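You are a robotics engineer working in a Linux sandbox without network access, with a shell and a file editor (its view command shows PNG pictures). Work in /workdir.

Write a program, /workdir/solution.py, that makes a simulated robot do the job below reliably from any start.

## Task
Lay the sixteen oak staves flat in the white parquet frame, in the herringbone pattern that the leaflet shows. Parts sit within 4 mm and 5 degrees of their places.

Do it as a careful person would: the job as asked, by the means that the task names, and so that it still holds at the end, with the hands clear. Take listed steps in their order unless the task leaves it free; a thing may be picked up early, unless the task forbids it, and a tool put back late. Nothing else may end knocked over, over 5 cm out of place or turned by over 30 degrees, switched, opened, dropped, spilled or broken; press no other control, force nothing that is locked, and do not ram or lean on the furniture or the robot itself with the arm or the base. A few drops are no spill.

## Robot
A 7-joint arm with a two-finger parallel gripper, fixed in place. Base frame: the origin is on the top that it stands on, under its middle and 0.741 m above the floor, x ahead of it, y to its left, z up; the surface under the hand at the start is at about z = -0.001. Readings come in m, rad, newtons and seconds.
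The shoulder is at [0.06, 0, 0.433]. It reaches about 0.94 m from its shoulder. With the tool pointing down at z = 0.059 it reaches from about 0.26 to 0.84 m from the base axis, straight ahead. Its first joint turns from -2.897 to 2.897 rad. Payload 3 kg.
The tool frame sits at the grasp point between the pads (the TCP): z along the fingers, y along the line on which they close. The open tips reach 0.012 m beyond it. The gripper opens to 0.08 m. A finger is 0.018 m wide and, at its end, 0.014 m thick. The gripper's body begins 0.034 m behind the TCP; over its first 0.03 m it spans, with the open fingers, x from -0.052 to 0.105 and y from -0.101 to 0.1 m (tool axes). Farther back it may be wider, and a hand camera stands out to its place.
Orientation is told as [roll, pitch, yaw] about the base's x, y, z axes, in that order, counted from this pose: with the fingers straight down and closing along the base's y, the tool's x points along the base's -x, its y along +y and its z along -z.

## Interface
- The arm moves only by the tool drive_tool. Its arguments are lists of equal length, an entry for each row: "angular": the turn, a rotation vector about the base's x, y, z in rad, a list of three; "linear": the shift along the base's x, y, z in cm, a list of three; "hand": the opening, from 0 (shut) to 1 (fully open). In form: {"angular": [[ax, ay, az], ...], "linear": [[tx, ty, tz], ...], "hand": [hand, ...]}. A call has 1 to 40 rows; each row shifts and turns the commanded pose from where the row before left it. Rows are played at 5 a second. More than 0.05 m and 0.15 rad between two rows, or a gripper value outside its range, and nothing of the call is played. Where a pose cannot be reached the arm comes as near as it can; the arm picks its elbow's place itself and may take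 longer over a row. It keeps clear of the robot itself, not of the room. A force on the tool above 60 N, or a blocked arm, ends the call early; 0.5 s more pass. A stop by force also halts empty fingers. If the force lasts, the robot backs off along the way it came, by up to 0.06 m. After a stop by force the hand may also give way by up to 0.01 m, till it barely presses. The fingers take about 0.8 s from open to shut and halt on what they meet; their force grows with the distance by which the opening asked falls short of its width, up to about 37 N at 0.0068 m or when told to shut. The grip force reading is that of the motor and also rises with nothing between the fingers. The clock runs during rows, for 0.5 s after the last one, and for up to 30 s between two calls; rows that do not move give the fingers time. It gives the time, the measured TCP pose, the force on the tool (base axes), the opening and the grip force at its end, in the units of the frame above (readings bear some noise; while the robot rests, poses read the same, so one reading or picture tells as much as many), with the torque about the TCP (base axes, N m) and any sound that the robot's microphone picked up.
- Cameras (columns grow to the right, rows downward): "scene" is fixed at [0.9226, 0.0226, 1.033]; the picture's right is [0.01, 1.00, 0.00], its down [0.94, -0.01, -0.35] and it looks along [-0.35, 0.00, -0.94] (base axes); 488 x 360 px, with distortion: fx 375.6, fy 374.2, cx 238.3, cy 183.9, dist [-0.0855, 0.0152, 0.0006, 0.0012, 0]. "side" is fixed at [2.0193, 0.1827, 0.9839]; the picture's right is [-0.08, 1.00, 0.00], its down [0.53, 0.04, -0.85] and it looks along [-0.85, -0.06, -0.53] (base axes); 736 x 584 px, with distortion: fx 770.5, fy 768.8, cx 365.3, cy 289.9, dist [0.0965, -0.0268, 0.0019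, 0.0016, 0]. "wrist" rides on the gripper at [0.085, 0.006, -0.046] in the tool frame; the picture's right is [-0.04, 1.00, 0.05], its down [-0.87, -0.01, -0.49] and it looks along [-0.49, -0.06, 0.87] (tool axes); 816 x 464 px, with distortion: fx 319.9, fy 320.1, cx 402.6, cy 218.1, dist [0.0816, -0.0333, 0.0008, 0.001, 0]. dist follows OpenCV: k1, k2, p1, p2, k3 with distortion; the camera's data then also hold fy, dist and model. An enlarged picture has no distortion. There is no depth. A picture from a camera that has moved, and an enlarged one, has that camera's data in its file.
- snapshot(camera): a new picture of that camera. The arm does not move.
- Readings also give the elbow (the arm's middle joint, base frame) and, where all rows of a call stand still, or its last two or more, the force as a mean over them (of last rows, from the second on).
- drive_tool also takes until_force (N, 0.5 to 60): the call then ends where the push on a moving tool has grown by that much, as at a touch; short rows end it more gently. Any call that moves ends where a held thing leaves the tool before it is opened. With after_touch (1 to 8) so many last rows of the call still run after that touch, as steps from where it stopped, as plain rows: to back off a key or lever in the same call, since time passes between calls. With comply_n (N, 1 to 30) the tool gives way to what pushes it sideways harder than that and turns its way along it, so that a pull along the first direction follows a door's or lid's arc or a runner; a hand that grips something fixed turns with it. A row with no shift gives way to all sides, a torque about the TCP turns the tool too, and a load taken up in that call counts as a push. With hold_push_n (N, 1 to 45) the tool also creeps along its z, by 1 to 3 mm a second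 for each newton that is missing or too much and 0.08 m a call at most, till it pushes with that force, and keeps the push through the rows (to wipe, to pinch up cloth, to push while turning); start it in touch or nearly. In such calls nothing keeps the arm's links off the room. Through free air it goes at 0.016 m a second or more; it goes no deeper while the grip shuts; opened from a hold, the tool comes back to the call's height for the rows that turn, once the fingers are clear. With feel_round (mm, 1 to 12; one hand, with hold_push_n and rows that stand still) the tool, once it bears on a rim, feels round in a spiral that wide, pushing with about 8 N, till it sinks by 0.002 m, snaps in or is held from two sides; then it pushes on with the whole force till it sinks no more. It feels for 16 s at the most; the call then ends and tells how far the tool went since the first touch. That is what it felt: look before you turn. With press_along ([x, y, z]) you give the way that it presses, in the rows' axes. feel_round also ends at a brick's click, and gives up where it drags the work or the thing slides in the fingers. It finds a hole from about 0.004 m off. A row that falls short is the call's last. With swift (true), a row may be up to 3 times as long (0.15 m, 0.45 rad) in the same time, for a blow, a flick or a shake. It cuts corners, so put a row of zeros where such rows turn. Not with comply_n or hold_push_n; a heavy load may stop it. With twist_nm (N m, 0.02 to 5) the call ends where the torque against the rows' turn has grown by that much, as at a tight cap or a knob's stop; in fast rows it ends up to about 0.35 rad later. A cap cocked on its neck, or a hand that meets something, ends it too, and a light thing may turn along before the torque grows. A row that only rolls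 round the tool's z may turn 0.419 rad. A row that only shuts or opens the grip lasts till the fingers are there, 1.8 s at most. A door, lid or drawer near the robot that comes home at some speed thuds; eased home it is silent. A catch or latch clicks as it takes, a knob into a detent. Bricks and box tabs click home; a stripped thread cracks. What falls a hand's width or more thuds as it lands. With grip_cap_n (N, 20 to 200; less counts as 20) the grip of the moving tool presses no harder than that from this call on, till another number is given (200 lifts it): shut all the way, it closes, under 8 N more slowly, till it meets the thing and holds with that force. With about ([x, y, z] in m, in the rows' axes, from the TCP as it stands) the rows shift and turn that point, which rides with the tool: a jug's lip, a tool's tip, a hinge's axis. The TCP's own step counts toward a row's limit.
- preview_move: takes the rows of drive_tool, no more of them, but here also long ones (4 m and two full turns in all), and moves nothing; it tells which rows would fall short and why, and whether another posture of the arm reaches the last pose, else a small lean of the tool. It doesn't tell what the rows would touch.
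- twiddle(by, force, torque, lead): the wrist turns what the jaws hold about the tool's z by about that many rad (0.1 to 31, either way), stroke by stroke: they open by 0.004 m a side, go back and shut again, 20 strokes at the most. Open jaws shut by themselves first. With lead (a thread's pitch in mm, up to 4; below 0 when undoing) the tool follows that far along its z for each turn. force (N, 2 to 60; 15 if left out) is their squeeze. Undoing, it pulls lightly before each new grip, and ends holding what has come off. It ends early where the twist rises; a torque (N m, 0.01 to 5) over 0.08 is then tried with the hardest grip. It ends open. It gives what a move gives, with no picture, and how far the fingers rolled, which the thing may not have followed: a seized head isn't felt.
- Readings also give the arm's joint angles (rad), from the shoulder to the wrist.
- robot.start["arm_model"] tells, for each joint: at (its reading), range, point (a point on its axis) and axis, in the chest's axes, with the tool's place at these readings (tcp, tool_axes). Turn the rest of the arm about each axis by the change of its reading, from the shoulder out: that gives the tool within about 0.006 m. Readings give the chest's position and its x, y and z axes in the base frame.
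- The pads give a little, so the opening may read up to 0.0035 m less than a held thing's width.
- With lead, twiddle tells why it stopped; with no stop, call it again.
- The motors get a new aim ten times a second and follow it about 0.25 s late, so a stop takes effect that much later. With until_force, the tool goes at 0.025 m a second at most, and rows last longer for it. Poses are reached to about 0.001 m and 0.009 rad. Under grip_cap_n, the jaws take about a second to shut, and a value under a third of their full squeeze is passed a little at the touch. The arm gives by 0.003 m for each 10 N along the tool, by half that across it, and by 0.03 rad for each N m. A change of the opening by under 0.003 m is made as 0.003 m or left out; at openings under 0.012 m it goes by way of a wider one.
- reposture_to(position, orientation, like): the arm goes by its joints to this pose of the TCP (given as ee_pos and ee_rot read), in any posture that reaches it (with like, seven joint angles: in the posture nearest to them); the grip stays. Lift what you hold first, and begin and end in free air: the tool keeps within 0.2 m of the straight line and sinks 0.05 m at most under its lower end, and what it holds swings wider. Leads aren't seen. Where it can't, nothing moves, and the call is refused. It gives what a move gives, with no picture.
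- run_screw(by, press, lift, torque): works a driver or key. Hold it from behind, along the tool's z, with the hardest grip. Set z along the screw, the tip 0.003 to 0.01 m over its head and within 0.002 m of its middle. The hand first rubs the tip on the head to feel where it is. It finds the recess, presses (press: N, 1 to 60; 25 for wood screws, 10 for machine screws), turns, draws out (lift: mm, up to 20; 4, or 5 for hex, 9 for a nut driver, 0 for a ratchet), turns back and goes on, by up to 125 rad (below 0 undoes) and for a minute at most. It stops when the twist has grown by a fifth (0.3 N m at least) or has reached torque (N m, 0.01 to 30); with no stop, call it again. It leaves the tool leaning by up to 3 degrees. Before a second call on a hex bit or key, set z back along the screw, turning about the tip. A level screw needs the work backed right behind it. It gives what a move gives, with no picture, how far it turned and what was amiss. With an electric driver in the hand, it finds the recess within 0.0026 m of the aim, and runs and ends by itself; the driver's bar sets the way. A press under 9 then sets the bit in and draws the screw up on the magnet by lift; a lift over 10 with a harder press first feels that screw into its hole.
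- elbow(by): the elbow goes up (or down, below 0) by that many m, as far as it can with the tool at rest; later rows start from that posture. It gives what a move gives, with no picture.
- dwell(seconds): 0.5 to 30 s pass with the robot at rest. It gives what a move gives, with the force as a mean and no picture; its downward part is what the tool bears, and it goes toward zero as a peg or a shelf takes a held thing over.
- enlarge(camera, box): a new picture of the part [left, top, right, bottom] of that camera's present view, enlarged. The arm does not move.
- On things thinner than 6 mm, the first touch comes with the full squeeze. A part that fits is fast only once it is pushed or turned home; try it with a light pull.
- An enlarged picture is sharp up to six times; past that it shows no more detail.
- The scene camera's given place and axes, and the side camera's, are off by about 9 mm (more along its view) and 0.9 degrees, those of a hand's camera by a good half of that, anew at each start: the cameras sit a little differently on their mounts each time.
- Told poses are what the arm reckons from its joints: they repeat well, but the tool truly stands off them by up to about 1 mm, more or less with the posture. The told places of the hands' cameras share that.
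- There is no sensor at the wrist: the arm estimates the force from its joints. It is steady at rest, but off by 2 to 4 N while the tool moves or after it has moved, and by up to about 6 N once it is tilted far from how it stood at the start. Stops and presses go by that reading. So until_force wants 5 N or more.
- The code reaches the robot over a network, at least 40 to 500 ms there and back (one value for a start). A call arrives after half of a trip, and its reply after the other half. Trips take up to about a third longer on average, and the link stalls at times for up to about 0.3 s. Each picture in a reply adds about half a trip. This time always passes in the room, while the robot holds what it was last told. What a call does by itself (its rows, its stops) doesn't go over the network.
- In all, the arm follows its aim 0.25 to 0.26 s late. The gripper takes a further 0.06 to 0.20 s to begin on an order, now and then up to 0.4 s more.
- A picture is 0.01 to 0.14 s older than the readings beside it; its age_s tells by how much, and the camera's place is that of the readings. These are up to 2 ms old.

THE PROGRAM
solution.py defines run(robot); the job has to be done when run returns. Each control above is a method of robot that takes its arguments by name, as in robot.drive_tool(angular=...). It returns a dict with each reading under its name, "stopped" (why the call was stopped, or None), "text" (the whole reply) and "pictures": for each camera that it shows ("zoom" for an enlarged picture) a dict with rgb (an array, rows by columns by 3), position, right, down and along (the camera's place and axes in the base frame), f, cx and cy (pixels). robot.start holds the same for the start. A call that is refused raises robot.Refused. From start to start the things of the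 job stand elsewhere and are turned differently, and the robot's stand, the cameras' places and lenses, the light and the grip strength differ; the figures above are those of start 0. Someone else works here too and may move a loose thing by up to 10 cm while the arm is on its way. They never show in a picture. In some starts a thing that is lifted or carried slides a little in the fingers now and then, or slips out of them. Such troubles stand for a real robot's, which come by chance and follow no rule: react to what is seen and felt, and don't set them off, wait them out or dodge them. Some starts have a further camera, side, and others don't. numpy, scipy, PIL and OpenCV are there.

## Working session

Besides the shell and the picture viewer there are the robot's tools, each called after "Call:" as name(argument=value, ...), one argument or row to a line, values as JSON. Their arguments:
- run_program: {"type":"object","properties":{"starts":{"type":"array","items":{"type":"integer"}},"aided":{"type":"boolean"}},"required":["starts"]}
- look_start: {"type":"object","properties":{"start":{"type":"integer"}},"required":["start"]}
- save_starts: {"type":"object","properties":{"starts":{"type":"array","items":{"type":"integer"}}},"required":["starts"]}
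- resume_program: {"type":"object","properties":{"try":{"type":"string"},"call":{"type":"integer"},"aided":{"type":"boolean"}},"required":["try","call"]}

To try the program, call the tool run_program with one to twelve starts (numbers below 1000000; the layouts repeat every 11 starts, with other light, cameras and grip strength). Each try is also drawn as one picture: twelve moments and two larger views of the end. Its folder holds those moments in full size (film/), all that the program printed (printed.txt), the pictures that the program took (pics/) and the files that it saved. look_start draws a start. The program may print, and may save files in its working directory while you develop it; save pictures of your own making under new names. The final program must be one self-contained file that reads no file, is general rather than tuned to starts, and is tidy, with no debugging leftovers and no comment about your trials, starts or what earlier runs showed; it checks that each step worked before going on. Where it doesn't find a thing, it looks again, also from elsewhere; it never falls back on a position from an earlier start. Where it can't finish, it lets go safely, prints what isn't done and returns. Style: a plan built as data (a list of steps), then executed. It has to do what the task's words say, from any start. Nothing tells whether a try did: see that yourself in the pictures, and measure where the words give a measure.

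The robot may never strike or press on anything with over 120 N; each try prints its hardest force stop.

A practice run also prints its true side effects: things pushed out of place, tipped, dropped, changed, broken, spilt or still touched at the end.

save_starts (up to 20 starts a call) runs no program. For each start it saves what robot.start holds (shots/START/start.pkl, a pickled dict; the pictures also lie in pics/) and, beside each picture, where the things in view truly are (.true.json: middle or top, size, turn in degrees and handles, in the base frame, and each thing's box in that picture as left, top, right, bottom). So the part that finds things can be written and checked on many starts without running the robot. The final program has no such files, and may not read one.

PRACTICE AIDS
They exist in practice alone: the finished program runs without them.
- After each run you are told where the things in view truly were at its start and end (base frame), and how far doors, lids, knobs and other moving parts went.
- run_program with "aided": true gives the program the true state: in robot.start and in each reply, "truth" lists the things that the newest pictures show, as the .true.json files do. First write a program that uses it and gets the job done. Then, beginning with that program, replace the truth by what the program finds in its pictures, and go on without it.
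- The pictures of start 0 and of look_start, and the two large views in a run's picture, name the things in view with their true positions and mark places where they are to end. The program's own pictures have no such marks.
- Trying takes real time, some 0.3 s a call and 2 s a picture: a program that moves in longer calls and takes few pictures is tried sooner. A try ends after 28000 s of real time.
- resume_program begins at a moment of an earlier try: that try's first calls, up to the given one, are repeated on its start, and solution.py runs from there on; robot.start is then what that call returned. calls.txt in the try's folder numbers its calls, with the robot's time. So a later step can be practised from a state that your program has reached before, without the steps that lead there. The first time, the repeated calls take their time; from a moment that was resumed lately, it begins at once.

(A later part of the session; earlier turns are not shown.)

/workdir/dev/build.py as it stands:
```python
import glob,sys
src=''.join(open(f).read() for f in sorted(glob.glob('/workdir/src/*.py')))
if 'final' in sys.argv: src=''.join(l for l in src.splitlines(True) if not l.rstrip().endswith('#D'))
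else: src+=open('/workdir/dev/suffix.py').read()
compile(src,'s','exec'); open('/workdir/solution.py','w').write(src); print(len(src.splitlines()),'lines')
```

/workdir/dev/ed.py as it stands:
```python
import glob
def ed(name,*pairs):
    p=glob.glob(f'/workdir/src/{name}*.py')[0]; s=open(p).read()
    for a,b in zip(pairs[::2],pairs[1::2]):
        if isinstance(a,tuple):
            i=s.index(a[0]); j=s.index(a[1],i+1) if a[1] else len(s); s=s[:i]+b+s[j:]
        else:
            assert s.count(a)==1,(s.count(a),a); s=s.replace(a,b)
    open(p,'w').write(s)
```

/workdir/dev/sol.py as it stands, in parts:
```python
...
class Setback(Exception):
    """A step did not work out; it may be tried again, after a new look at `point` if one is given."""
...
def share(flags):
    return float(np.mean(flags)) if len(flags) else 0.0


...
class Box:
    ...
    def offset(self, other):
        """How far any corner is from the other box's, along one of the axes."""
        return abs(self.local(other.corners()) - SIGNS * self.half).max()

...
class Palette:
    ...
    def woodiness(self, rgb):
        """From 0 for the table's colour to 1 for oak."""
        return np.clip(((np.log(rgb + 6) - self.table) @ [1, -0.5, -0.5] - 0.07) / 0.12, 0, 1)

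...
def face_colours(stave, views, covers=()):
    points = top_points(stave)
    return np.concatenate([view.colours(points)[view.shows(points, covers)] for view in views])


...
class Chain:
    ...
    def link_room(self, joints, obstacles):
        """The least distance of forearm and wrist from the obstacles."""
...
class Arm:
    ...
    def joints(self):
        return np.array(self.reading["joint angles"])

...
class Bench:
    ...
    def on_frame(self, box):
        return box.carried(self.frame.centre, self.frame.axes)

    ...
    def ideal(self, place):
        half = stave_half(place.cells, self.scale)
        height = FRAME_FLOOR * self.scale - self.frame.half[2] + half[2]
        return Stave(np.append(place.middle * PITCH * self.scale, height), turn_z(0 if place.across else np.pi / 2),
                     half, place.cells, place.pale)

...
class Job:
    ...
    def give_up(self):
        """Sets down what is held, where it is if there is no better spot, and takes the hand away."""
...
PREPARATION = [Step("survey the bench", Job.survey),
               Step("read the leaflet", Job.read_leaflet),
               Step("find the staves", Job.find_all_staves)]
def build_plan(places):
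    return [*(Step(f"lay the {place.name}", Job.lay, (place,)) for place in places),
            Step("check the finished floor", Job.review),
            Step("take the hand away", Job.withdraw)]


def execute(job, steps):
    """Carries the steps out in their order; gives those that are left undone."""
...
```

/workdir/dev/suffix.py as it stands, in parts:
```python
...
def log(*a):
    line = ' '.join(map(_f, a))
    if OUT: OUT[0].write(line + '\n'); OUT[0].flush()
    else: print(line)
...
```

```bash
cd /workdir/dev && grep -E "park|stray|SETB|stock|drag|noway" ../runs/022_start42/out.txt | cut -c1-120
```

```text
 stray long dark stave [0.601 0.236 0.012] 2.42 0.0194 True 0.881
 park [0.599 0.236 0.015] True
 stray long dark stave [0.608 0.247 0.004] 2.49 0.0177 False 0.986
 stray square dark stave [0.391 -0.013 0.012] 2.71 0.0176 True 0.862
 park [0.363 -0.037 0.015] True
 stray square dark stave [0.374 -0.044 0.004] 0.912 0.011 False 0.955
 stray long pale stave [0.460 -0.174 0.012] 2.44 0.004 True 0.995
 stray short dark stave [0.627 0.004 0.012] 0.848 0.00602 True 0.962
 park [0.664 0.319 0.015] True
 stray short dark stave [0.658 0.325 0.003] 0.902 0.028 False 0.954
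 park [0.348 -0.274 0.015] True
 stray long pale stave [0.356 -0.265 0.003] 2.47 0.00589 False 0.997
```

```bash
cd /workdir && cat src/c_leaflet.py src/d_staves.py
```

```text
# ---------------------------------------------------------------- the leaflet

SHEET_LEAN = np.radians(30)
SHEET_SHAPE = 5 / 7
# The "from above" drawing: its middle and its side, in widths of the sheet from the sheet's middle.
DRAWING_AT = np.array([0.321, -0.206, 0.0])
DRAWING_SIDE = 0.217


@dataclass(frozen=True)
class Place:
    """A stave's place in the pattern: its first cell, and whether it runs along the frame's x."""
    column: int
    row: int
    cells: int
    pale: bool
    across: bool

    @property
    def span(self):
        return np.array([self.cells, 1] if self.across else [1, self.cells])

    @property
    def middle(self):
        """In cells from the middle of the frame."""
        return np.array([self.column, self.row]) + (self.span - CELLS) / 2

    @property
    def kind(self):
        return stave_name(self.cells, self.pale)

    @property
    def name(self):
        return f"{self.kind} at column {self.column + 1}, row {self.row + 1}"


def sheet_box(frame, x, y, yaw, width, lean=SHEET_LEAN):
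    axes = frame.axes @ turn_z(yaw) @ turn([np.pi / 2 - lean, 0, 0])
    half = np.array([width, width * SHEET_SHAPE, 0.0002]) / 2
    return Box(at_height(frame.world([x, y, 0]), frame.bottom) + axes[:, 1] * (half[1] + 0.006), axes, half)


def find_leaflet(frame, front, others):
    """The sheet that leans behind the frame, and the share of its outline that the views confirm."""
    def likeness(y, yaw, blur):
        sheet = sheet_box(frame, 0, y, yaw, 0.3)
        grid = plane_grid(sheet.centre, sheet.axes, sheet.half, 0.004)
        (first, seen), *rest = [(cv2.GaussianBlur(np.log(view.colours(grid)[..., 2] + 10), (0, 0), blur),
                                 view.project(grid)[1]) for view in (front, *others)]
        return sum(np.corrcoef(first[seen & shown], image[seen & shown])[0, 1]
                   for image, shown in rest if (seen & shown).mean() > 0.1)

    y, yaw = max(itertools.product(np.arange(0.14, 0.34, 0.015), np.arange(-0.32, 0.33, 0.08)),
                 key=lambda guess: likeness(*guess, 3))
    y, yaw = max(itertools.product(y + np.arange(-3, 4) * 0.004, yaw + np.arange(-3, 4) * 0.02),
                 key=lambda guess: likeness(*guess, 1))
    border, faces = box_outline(sheet_box(frame, 0, y, yaw, 0.42).half, 0.02, 0.0)
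    border = border[faces.sum(axis=1)[:, 2] > 0]

    middle = sheet_box(frame, 0, y, yaw, 0.3)
    logs = np.log(front.colours(plane_grid(middle.centre, middle.axes, middle.half, 0.004)) + 10).reshape(-1, 3)
    paper = np.median(logs[logs[:, 2] > np.median(logs[:, 2])], axis=0)
    apart = np.log(front.rgb + 10) - paper
    papery = np.exp(-(apart.mean(axis=2) / 0.4) ** 2 - (apart.std(axis=2) / 0.06) ** 2).astype(np.float32)

    def outline_merit(guess):
        """A clear edge all round, with blank paper just within it and none beyond."""
        sheet = sheet_box(frame, *guess)
        rings = sheet.world(border.mean(axis=1) * (sheet.half + np.outer([-0.004, 0.006, 0.014], [1, 1, 0]))[:, None])
        margin = sample(papery, front.project(rings)[0]).mean(axis=1) @ [2, -1, -1]
        return margin + sum(front.edge_merit(sheet.world(border * sheet.half), blur).mean() for blur in (2, 4))

    rough = max(itertools.product(np.arange(-0.14, 0.14, 0.003), [y], [yaw], np.arange(0.37, 0.48, 0.004)),
                key=outline_merit)

    def pieces_of(values, _):
        sheet = sheet_box(frame, *values)
        chosen = [(view, border[view.shows(sheet.world(border.mean(axis=1) * sheet.half), [frame])])
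                  for view in (front, *others)]

        def model(trial):
            box = sheet_box(frame, *trial)
            return [(view, box.world(pieces * box.half)) for view, pieces in chosen if len(pieces)]

        return model

    guesses = [np.add(rough, [side * wider / 2, farther, turned, wider])
               for side, wider in ((0, 0), (-1, 0.012), (1, 0.012), (0, 0.02))
               for farther, turned in ((0, 0), (-0.012, 0), (0.012, 0), (0, -0.06), (0, 0.06))]
    fits = [fit_edges([*guess, SHEET_LEAN], [0.012, 0.012, 0.05, 0.015, 0.005], pieces_of,
                      (0.016, 0.012, 0.006, 0.003, 0.002), sheet_box(frame, *rough).centre) for guess in guesses]
    values, agree = max(fits, key=lambda fit: outline_merit(fit[0]) + share(fit[1]))
    return sheet_box(frame, *values), share(agree)


def drawing_box(sheet):
    width = 2 * sheet.half[0]
    return Box(sheet.world(DRAWING_AT * width), sheet.axes, np.array([1, 1, 0]) * DRAWING_SIDE * width / 2)


def read_pattern(sheet, view):
    """The places that the drawing shows, or nothing where it is not read for certain."""
    drawing, size = drawing_box(sheet), 24
    grid = plane_grid(drawing.centre, drawing.axes, drawing.half * 1.3, 2 * drawing.half[0] / CELLS / size)
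    image = np.log(view.colours(grid) + 10)

    def tiles(x, y, zoom):
        ticks = (np.arange(CELLS * size) + 0.5 - CELLS * size / 2) * zoom + (len(image) - 1) / 2
        return sample(image, np.dstack(np.meshgrid(ticks + x, ticks + y))).reshape(CELLS, size, CELLS, size, 3)

    def unevenness(guess):
        return tiles(*guess)[:, 1::2, :, 1::2].var(axis=(1, 3)).sum()

    x, y, _ = min(itertools.product(range(-15, 16, 3), range(-15, 16, 3), [1]), key=unevenness)
    best = min(itertools.product(x + np.arange(-2, 3), y + np.arange(-2, 3), np.arange(0.94, 1.07, 0.015)),
               key=unevenness)
    light = tiles(*best)[..., 1]
    shade = light[:, 5:-5, :, 5:-5].mean(axis=(1, 3))
    level = (shade - shade.min()) / np.ptp(shade)
    pale = level > 0.5
    if abs(level - 0.5).min() < 0.15:
        return []

    def seams(cells, is_pale):
        lines = cells[:, 5:-5].mean(axis=1)
        darkest = np.minimum(lines[:, :-1, -4:].min(axis=2), lines[:, 1:, :4].min(axis=2))
        return (lines[:, 1:, 5:-5].mean(axis=2) - darkest)[is_pale[:, 1:] & is_pale[:, :-1]].sum()

    pale_across = bool(seams(light, pale) < seams(light.transpose(2, 3, 0, 1), pale.T))
    places = []
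    for colour in (True, False):
        across = colour == pale_across
        runs = ndimage.label(pale == colour, np.outer(*([[0, 1, 0], [1, 1, 1]][::1 if across else -1])))[0]
        places += [Place(columns.start, rows.start, runs[rows, columns].size, colour, across)
                   for rows, columns in ndimage.find_objects(runs)]
    return places if len(places) == STAVES and max(place.cells for place in places) <= 3 else []


# ---------------------------------------------------------------- the staves

FLAT = np.array([0.004, 0.004, 1e-6, 1e-6, 1e-6, 0.1])
FREE = np.array([0.004, 0.004, 0.003, 0.08, 0.08, 0.1])
TOP_SIDES = ([1, 0, 1], [-1, 0, 1], [0, 1, 1], [0, -1, 1])


@dataclass(eq=False)
class Palette:
    """The table's colour as logarithms, and the shade that divides dark oak from pale in this light."""
    table: np.ndarray
    divide: float = 0.2

    @staticmethod
    def beside(frame, views):
        """The table's colour is the commonest, and the coolest, one beside the frame."""
        grid = plane_grid(at_height(frame.centre, frame.bottom), frame.axes, (0.42, 0.14), 0.006)
        points = grid[frame.distance(grid) > 0.02]
        logs = np.log(np.concatenate([view.colours(points)[view.shows(points)] for view in views]) + 6)
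        logs = logs[logs[:, 1] > np.percentile(logs[:, 1], 25)]
        warm = logs[:, 0] - logs[:, 2]
        low, high = np.percentile(warm, [10, 45])
        return Palette(logs[(warm > low) & (warm < high)].mean(axis=0))

    def woodiness(self, rgb):
        """From 0 for the table's colour to 1 for oak."""
        return np.clip(((np.log(rgb + 6) - self.table) @ [1, -0.5, -0.5] - 0.07) / 0.12, 0, 1)

    def shade(self, rgb):
        """Rests more on hue than on brightness, so that it holds in shadow."""
        red, green, blue = np.moveaxis(np.log(rgb + 6) - self.table, -1, 0)
        return float(np.median((green - blue) - 0.5 * (red - green) + 0.15 * red))

    def belies(self, stave, rgb):
        """Whether the colours are plainly those of the other oak."""
        return (self.divide - self.shade(rgb)) * (1 if stave.pale else -1) > 0.06


def top_points(stave, step=0.004):
    return plane_grid(stave.world([0, 0, stave.half[2]]), stave.axes, stave.half - 0.004, step).reshape(-1, 3)


def overlap(stave, other):
    return other.distance(top_points(stave) - stave.half[2] * stave.axes[:, 2]).min() < 0


def seen_pieces(stave, view, covers):
    """The pieces of a stave's bevelled edges that the view shows; low edges in their own shadow are left out."""
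    pieces, faces = box_outline(stave.half, 0.01, 0.002)
    facing = (faces * (stave.local(view.eye) - pieces.mean(axis=1) * stave.half)[:, None]).sum(axis=2)
    keep = (facing > 0).any(axis=1) & ((faces @ stave.axes[2]).min(axis=1) > -0.7)
    keep[keep] = view.shows(stave.world(pieces[keep].mean(axis=1) * stave.half), covers)
    nearer = np.eye(2)[facing.argmax(axis=1)]
    inset = np.where((facing.sum(axis=1) > 0)[:, None], nearer, 1 - nearer)
    inset[(facing > 0).all(axis=1)] = 0.5
    return (pieces - BEVEL * (inset[..., None] * faces).sum(axis=1)[:, None] / stave.half)[keep]


def fit_stave(stave, views, spread, reaches, covers=()):
    """Refines a stave's pose; gives it and how well its edges agree."""
    def pieces_of(values, _):
        chosen = [(view, seen_pieces(stave.nudged(values), view, covers) * stave.half) for view in views]
        return lambda trial: [(view, stave.nudged(trial).world(pieces)) for view, pieces in chosen if len(pieces)]

    values, agree = fit_edges(np.zeros(6), spread, pieces_of, reaches)
    return stave.nudged(values), share(agree) if len(agree) > 7 else 0.0


def search_pose(stave, views, spread, covers=(), count=300):
    """Tries many poses round the given one, ever closer together, and keeps the best outline."""
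    chance = np.random.default_rng(0)
    chosen = [(view, seen_pieces(stave, view, covers) * stave.half) for view in views]
    chosen = sorted((item for item in chosen if len(item[1])), key=lambda item: -len(item[1]))[:4]
    best = np.zeros((1, 6))
    for shrink, blur in ((1, 4), (0.4, 2), (0.2, 2), (0.1, 1)):
        changes = best[np.arange(count) % len(best)] + chance.normal(size=(count, 6)) * spread * shrink
        changes = np.vstack([np.zeros(6), best, changes])
        turns = Rotation.from_rotvec(changes[:, 3:]).as_matrix()
        merit = np.zeros(len(changes))
        for view, pieces in chosen:
            tried = stave.world(np.einsum("nij,pej->npei", turns, pieces) + changes[:, None, None, :3])
            near = norm(view.eye - stave.centre) < 0.22
            merit += view.edge_merit(tried, blur if near else max(1, blur // 2)).sum(axis=1)
        merit *= 1 - 0.01 * norm(changes / spread)
        best = changes[np.argsort(-merit)[:count // 25]]
    return stave.nudged(best[0]) if chosen else stave


def with_grain(stave, view):
    """A square stave with its x along the grain that its top shows."""
    grid = plane_grid(stave.world([0, 0, stave.half[2]]), stave.axes, stave.half - 0.003, 0.0005)
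    light = np.log(view.colours(grid).mean(axis=2) + 6)

    def stripes(image):
        thirds = np.array([part.mean(axis=1) for part in np.array_split(image, 3, axis=1)])
        first, second, third = thirds - ndimage.gaussian_filter1d(thirds, 6, axis=1, mode="nearest")
        return (first * second + second * third + first * third)[3:-3].mean()

    log('grain', stave.kind, stripes(light) * 1e4, stripes(light.T) * 1e4) #D
    return stave if stripes(light) >= stripes(light.T) else stave.nudged([0, 0, 0, 0, 0, np.pi / 2])


def face_colours(stave, views, covers=()):
    points = top_points(stave)
    return np.concatenate([view.colours(points)[view.shows(points, covers)] for view in views])


def wood_map(grid, thick, views, palette, covers):
    """For each point of a level grid: is there wood from it up to a stave's thickness in all views?"""
    doubt, weight = np.zeros(grid.shape[:2]), np.zeros(grid.shape[:2])
    for view in views:
        top = grid + thick * UP
        counts = view.shows(top, covers) * np.clip(view.steepness(top) - 0.45, 0, None)
        wood = np.minimum(*(palette.woodiness(view.colours(level)) for level in (top, grid + 0.006 * UP)))
        doubt += counts * (1 - wood) ** 2
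        weight += counts
    return (np.exp(-6 * doubt / np.maximum(weight, 1e-6)) * (weight > 0.02)).astype(np.float32)


def stave_guesses(grid, wood, step, scale):
    """Rectangles of the staves' sizes that hold wood and have none round them."""
    guesses = []
    for yaw in np.radians(np.arange(0, 180, 5)):
        image, back = turned_image(wood, yaw)
        for cells in (1, 2, 3):
            size = 2 * stave_half(cells, scale)[:2] / step
            inside, core, whole = (window_mean(image, size + more) for more in (-1, 1, 5))
            ring = (whole * np.prod(size + 5) - core * np.prod(size + 1)) / (np.prod(size + 5) - np.prod(size + 1))
            merit = inside - 0.8 * ring
            for row, column in np.argwhere((merit > 0.2) & (merit == cv2.dilate(merit, np.ones((9, 9))))):
                x, y = back @ [column, row, 1]
                centre = grid[0, 0] + x * (grid[0, 1] - grid[0, 0]) + y * (grid[1, 0] - grid[0, 0])
                half = stave_half(cells, scale)
                axes = turn_z(yaw + heading(grid[0, 1] - grid[0, 0]))
                guesses.append((merit[row, column], Stave(centre + half[2] * UP, axes, half, cells)))
    kept = []
    for merit, guess in sorted(guesses, key=lambda item: -item[0]):
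        rivals = [(better, other) for better, other in kept if norm(other.centre - guess.centre) < 0.07]
        if not any(other.distance(guess.centre) < 0 and (merit < better - 0.2 or (
                other.cells == guess.cells and norm(other.centre - guess.centre) < 0.02)) for better, other in rivals):
            kept.append((merit, guess))
    return kept


def weakest_side(stave, views, covers):
    """How clearly the least clear of the four top edges shows."""
    pieces, faces = box_outline(stave.half, 0.007, 0.004)
    sides = faces.sum(axis=1)
    pieces = stave.world(pieces * stave.half)
    merits = np.array([view.edge_merit(pieces, 1) for view in views])
    shown = np.array([view.shows(pieces.mean(axis=1), covers) for view in views])
    counted = [shown & (sides == side).all(axis=1) for side in TOP_SIDES]
    return min(share(merits[chosen]) for chosen in counted)


def find_staves(area, scale, views, palette, covers, known=()):
    """What may be staves lying flat within the area, a level box on the table, with merit and shade."""
    step = 0.002
    grid = plane_grid(area.centre, area.axes, area.half, step)
    wood = wood_map(grid, THICK * scale, views, palette, covers)
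    for box in (*covers, *known):
        wood[box.distance(grid + 0.005 * UP) < 0.001] = 0
    judged = []
    for merit, guess in stave_guesses(grid, wood, step, scale):
        above = [view for view in views if view.steepness(guess.centre) > 0.45]
        stave = search_pose(guess, above, FLAT, (*covers, *known), 100)
        stave, agreement = fit_stave(stave, above, FLAT, (0.002, 0.002), (*covers, *known))
        if agreement > 0.4 and len(face_colours(stave, above, covers)):
            judged.append((stave, (merit + agreement + weakest_side(stave, above, covers)) / 3,
                           palette.shade(face_colours(stave, above, covers))))
    found = []
    for stave, merit, shade in sorted(judged, key=lambda item: -item[1] - 0.03 * item[0].cells):
        if not any(overlap(stave, other) for other in (*known, *(item[0] for item in found))):
            found.append((stave, merit, shade))
    return found


def resting_poses(half, point, supports):
    """The middles and axes with which a box can come to rest on the supports near the point."""
    step, point = 0.002, at_height(point, 0)
    grid = plane_grid(point, np.eye(3), (0.18, 0.18), step)
    ground = np.max([np.where(box.distance(grid + box.centre[2] * UP) < -0.003, box.top, -1) for box in supports],
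                    axis=0).astype(np.float32)
    spots = plane_grid(np.zeros(3), np.eye(3), (0.09, 0.09), 3 * step).reshape(-1, 3)
    sole = Box(-half[2] * UP, np.eye(3), half * [1, 1, 0]).skin(0.007)[::2]
    tilts = np.array([turn([roll, pitch * min(1, 0.03 / half[0]), 0])
                      for roll, pitch in itertools.product(np.linspace(-0.75, 0.75, 11), repeat=2)])

    def cells_of(points):
        return np.rint(points / step).astype(int) @ [1, len(grid), 0]

    for yaw in np.arange(0, np.pi / 2 if half[0] == half[1] else np.pi, 0.005 / norm(half[:2])):
        axes = turn_z(yaw) @ tilts
        feet = np.einsum("tij,pj->tpi", axes, sole).astype(np.float32)
        under = ground.take(ground.size // 2 + cells_of(spots)[:, None, None] + cells_of(feet))
        heights = (under - feet[..., 2]).max(axis=2)
        yield point + spots + np.outer(heights.min(axis=1), UP), axes[heights.argmin(axis=1)]


def find_fallen(model, point, views, palette, supports, covers):
    """The merit and pose of a stave like the model that may lie on edge or on other things near the point."""
    guesses, kept, judged = [], [], [(0.0, None)]
    for half in (model.half, model.half[[0, 2, 1]]):
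        pieces, faces = box_outline(half, 0.01, 0.003)
        sides = faces.sum(axis=1)
        pieces, sides = pieces[sides[:, 2] > 0] * half, sides[sides[:, 2] > 0]
        for centres, axes in resting_poses(half, point, supports):
            lines = centres[:, None, None] + np.einsum("nij,pej->npei", axes, pieces)
            merits = np.mean([view.edge_merit(lines, 3) for view in views], axis=0)
            weakest = np.min([merits[:, (sides == side).all(axis=1)].mean(axis=1) for side in TOP_SIDES], axis=0)
            merit = merits.mean(axis=1) + weakest
            guesses += [(merit[k], replace(model, centre=centres[k], axes=axes[k], half=half))
                        for k in np.argsort(-merit)[:20]]
    for _, guess in sorted(guesses, key=lambda item: -item[0]):
        if len(kept) < 80 and all(guess.offset(other) > 0.008 for other in kept):
            kept.append(guess)
    for guess in kept:
        stave, agreement = fit_stave(search_pose(guess, views, FREE, covers, 150), views, FREE, (0.002, 0.002), covers)
        colours = face_colours(stave, views, covers)
        sunk = min(box.distance(stave.skin(0.007)).min() for box in supports)
        if share(palette.woodiness(colours)) > 0.5 and abs(sunk) < 0.004 and not palette.belies(stave, colours):
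            judged.append(((2 * agreement + weakest_side(stave, views, covers)) / 3, stave))
    return max(judged, key=lambda item: item[0])
```

```bash
cd /workdir && python3 dev/build.py final && awk 'length>120{print FILENAME": "FNR": "$0}' solution.py; python3 - <<'EOF'
import ast,re,collections
s=open('/workdir/solution.py').read(); t=ast.parse(s)
names=collections.Counter(re.findall(r'\w+',s))
for n in ast.walk(t):
    if isinstance(n,(ast.FunctionDef,ast.ClassDef)) and names[n.name]<2: print('unused',n.name)
    if isinstance(n,(ast.Import,ast.ImportFrom)):
        for a in n.names:
            if names[(a.asname or a.name)]<2: print('unused import',a.name)
    if isinstance(n,ast.FunctionDef):
        st={x.id for x in ast.walk(n) if isinstance(x,ast.Name) and isinstance(x.ctx,ast.Store)}|{a.arg for a in n.args.args}
        ld={x.id for x in ast.walk(n) if isinstance(x,ast.Name) and isinstance(x.ctx,ast.Load)}
        if st-ld-{'_','self'}: print(n.name,st-ld-{'_','self'})
for n in t.body:
    if isinstance(n,ast.Assign) and names[n.targets[0].id]<2: print('unused',n.targets[0].id)
EOF
grep -nE "\blog\(|dump|fumble|JOBS|SNAPS|time\.|truth|open\(" solution.py | grep -v "np.log"; ls runs/018_start42 runs/018_start42/film
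```

```text
2235 lines
solution.py: 1105:                 if joints is None or abs(joints[4]) > most_twist or self.chain.link_room(joints, obstacles) < link_margin:
solution.py: 1672:                 if agreement > to_beat and share(self.bench.palette.woodiness(face_colours(found, views, covers))) > 0.3:
solution.py: 2122:             if home.offset(stave) < 0.0025 or (tucks_left < 2 and bench.ideal(place).offset(bench.laid[place]) < 0.0025):
unused import least_squares
unused __iter__
runs/018_start42:
calls.txt
film
film.png
log.pkl
out.txt
pics
printed.txt
solution.py

runs/018_start42/film:
00_0s.png
01_42s.png
02_78s.png
03_115s.png
04_171s.png
05_243s.png
06_306s.png
07_431s.png
08_600s.png
09_785s.png
10_874s.png
11_1016s.png
```

```bash
cd /workdir/dev && python3 - <<'EOF'
from ed import ed
ed('a_','from scipy.optimize import least_squares\n','')
ed('e_','''                if joints is None or abs(joints[4]) > most_twist or self.chain.link_room(joints, obstacles) < link_margin:
''','''                if joints is None or abs(joints[4]) > most_twist \\
                        or self.chain.link_room(joints, obstacles) < link_margin:
''')
ed('g_','''                if agreement > to_beat and share(self.bench.palette.woodiness(face_colours(found, views, covers))) > 0.3:
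''','''                wooden = share(self.bench.palette.woodiness(face_colours(found, views, covers))) > 0.3
                if agreement > to_beat and wooden:
''')
ed('h_','''            if home.offset(stave) < 0.0025 or (tucks_left < 2 and bench.ideal(place).offset(bench.laid[place]) < 0.0025):
''','''            targets = [home] if tucks_left > 1 else [home, bench.on_frame(bench.ideal(place))]
            if any(target.offset(stave) < 0.0025 for target in targets):
''',
'''            except Setback as trouble:
                setback = trouble
''','''            except (Setback, job.robot.Refused, ValueError) as trouble:
                setback = trouble if isinstance(trouble, Setback) else Setback(str(trouble))
                if setback is not trouble: log(traceback.format_exc()) #D
''',
'''    undone = execute(job, PREPARATION) or execute(job, build_plan(job.bench.places))
    if undone:
        job.give_up()
        print(f"Not done: {'; '.join(step.name for step in undone)}.")
''','''    undone = execute(job, PREPARATION)
    undone = [*undone, "lay the staves"] if undone else execute(job, build_plan(job.bench.places))
    if undone:
        job.give_up()
        print(f"Not done: {'; '.join(undone)}.")
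''',
'''gives those that are left undone."""''','''gives the names of those that are left undone."""''',
'''            return steps[index:]
''','''            return [step.name for step in steps[index:]]
''')
EOF
python3 build.py && grep -n "^FUMBLE" suffix.py && rm -rf ../src_023 && cp -r ../src ../src_023
```

```text
2307 lines
22:FUMBLE = 0
```

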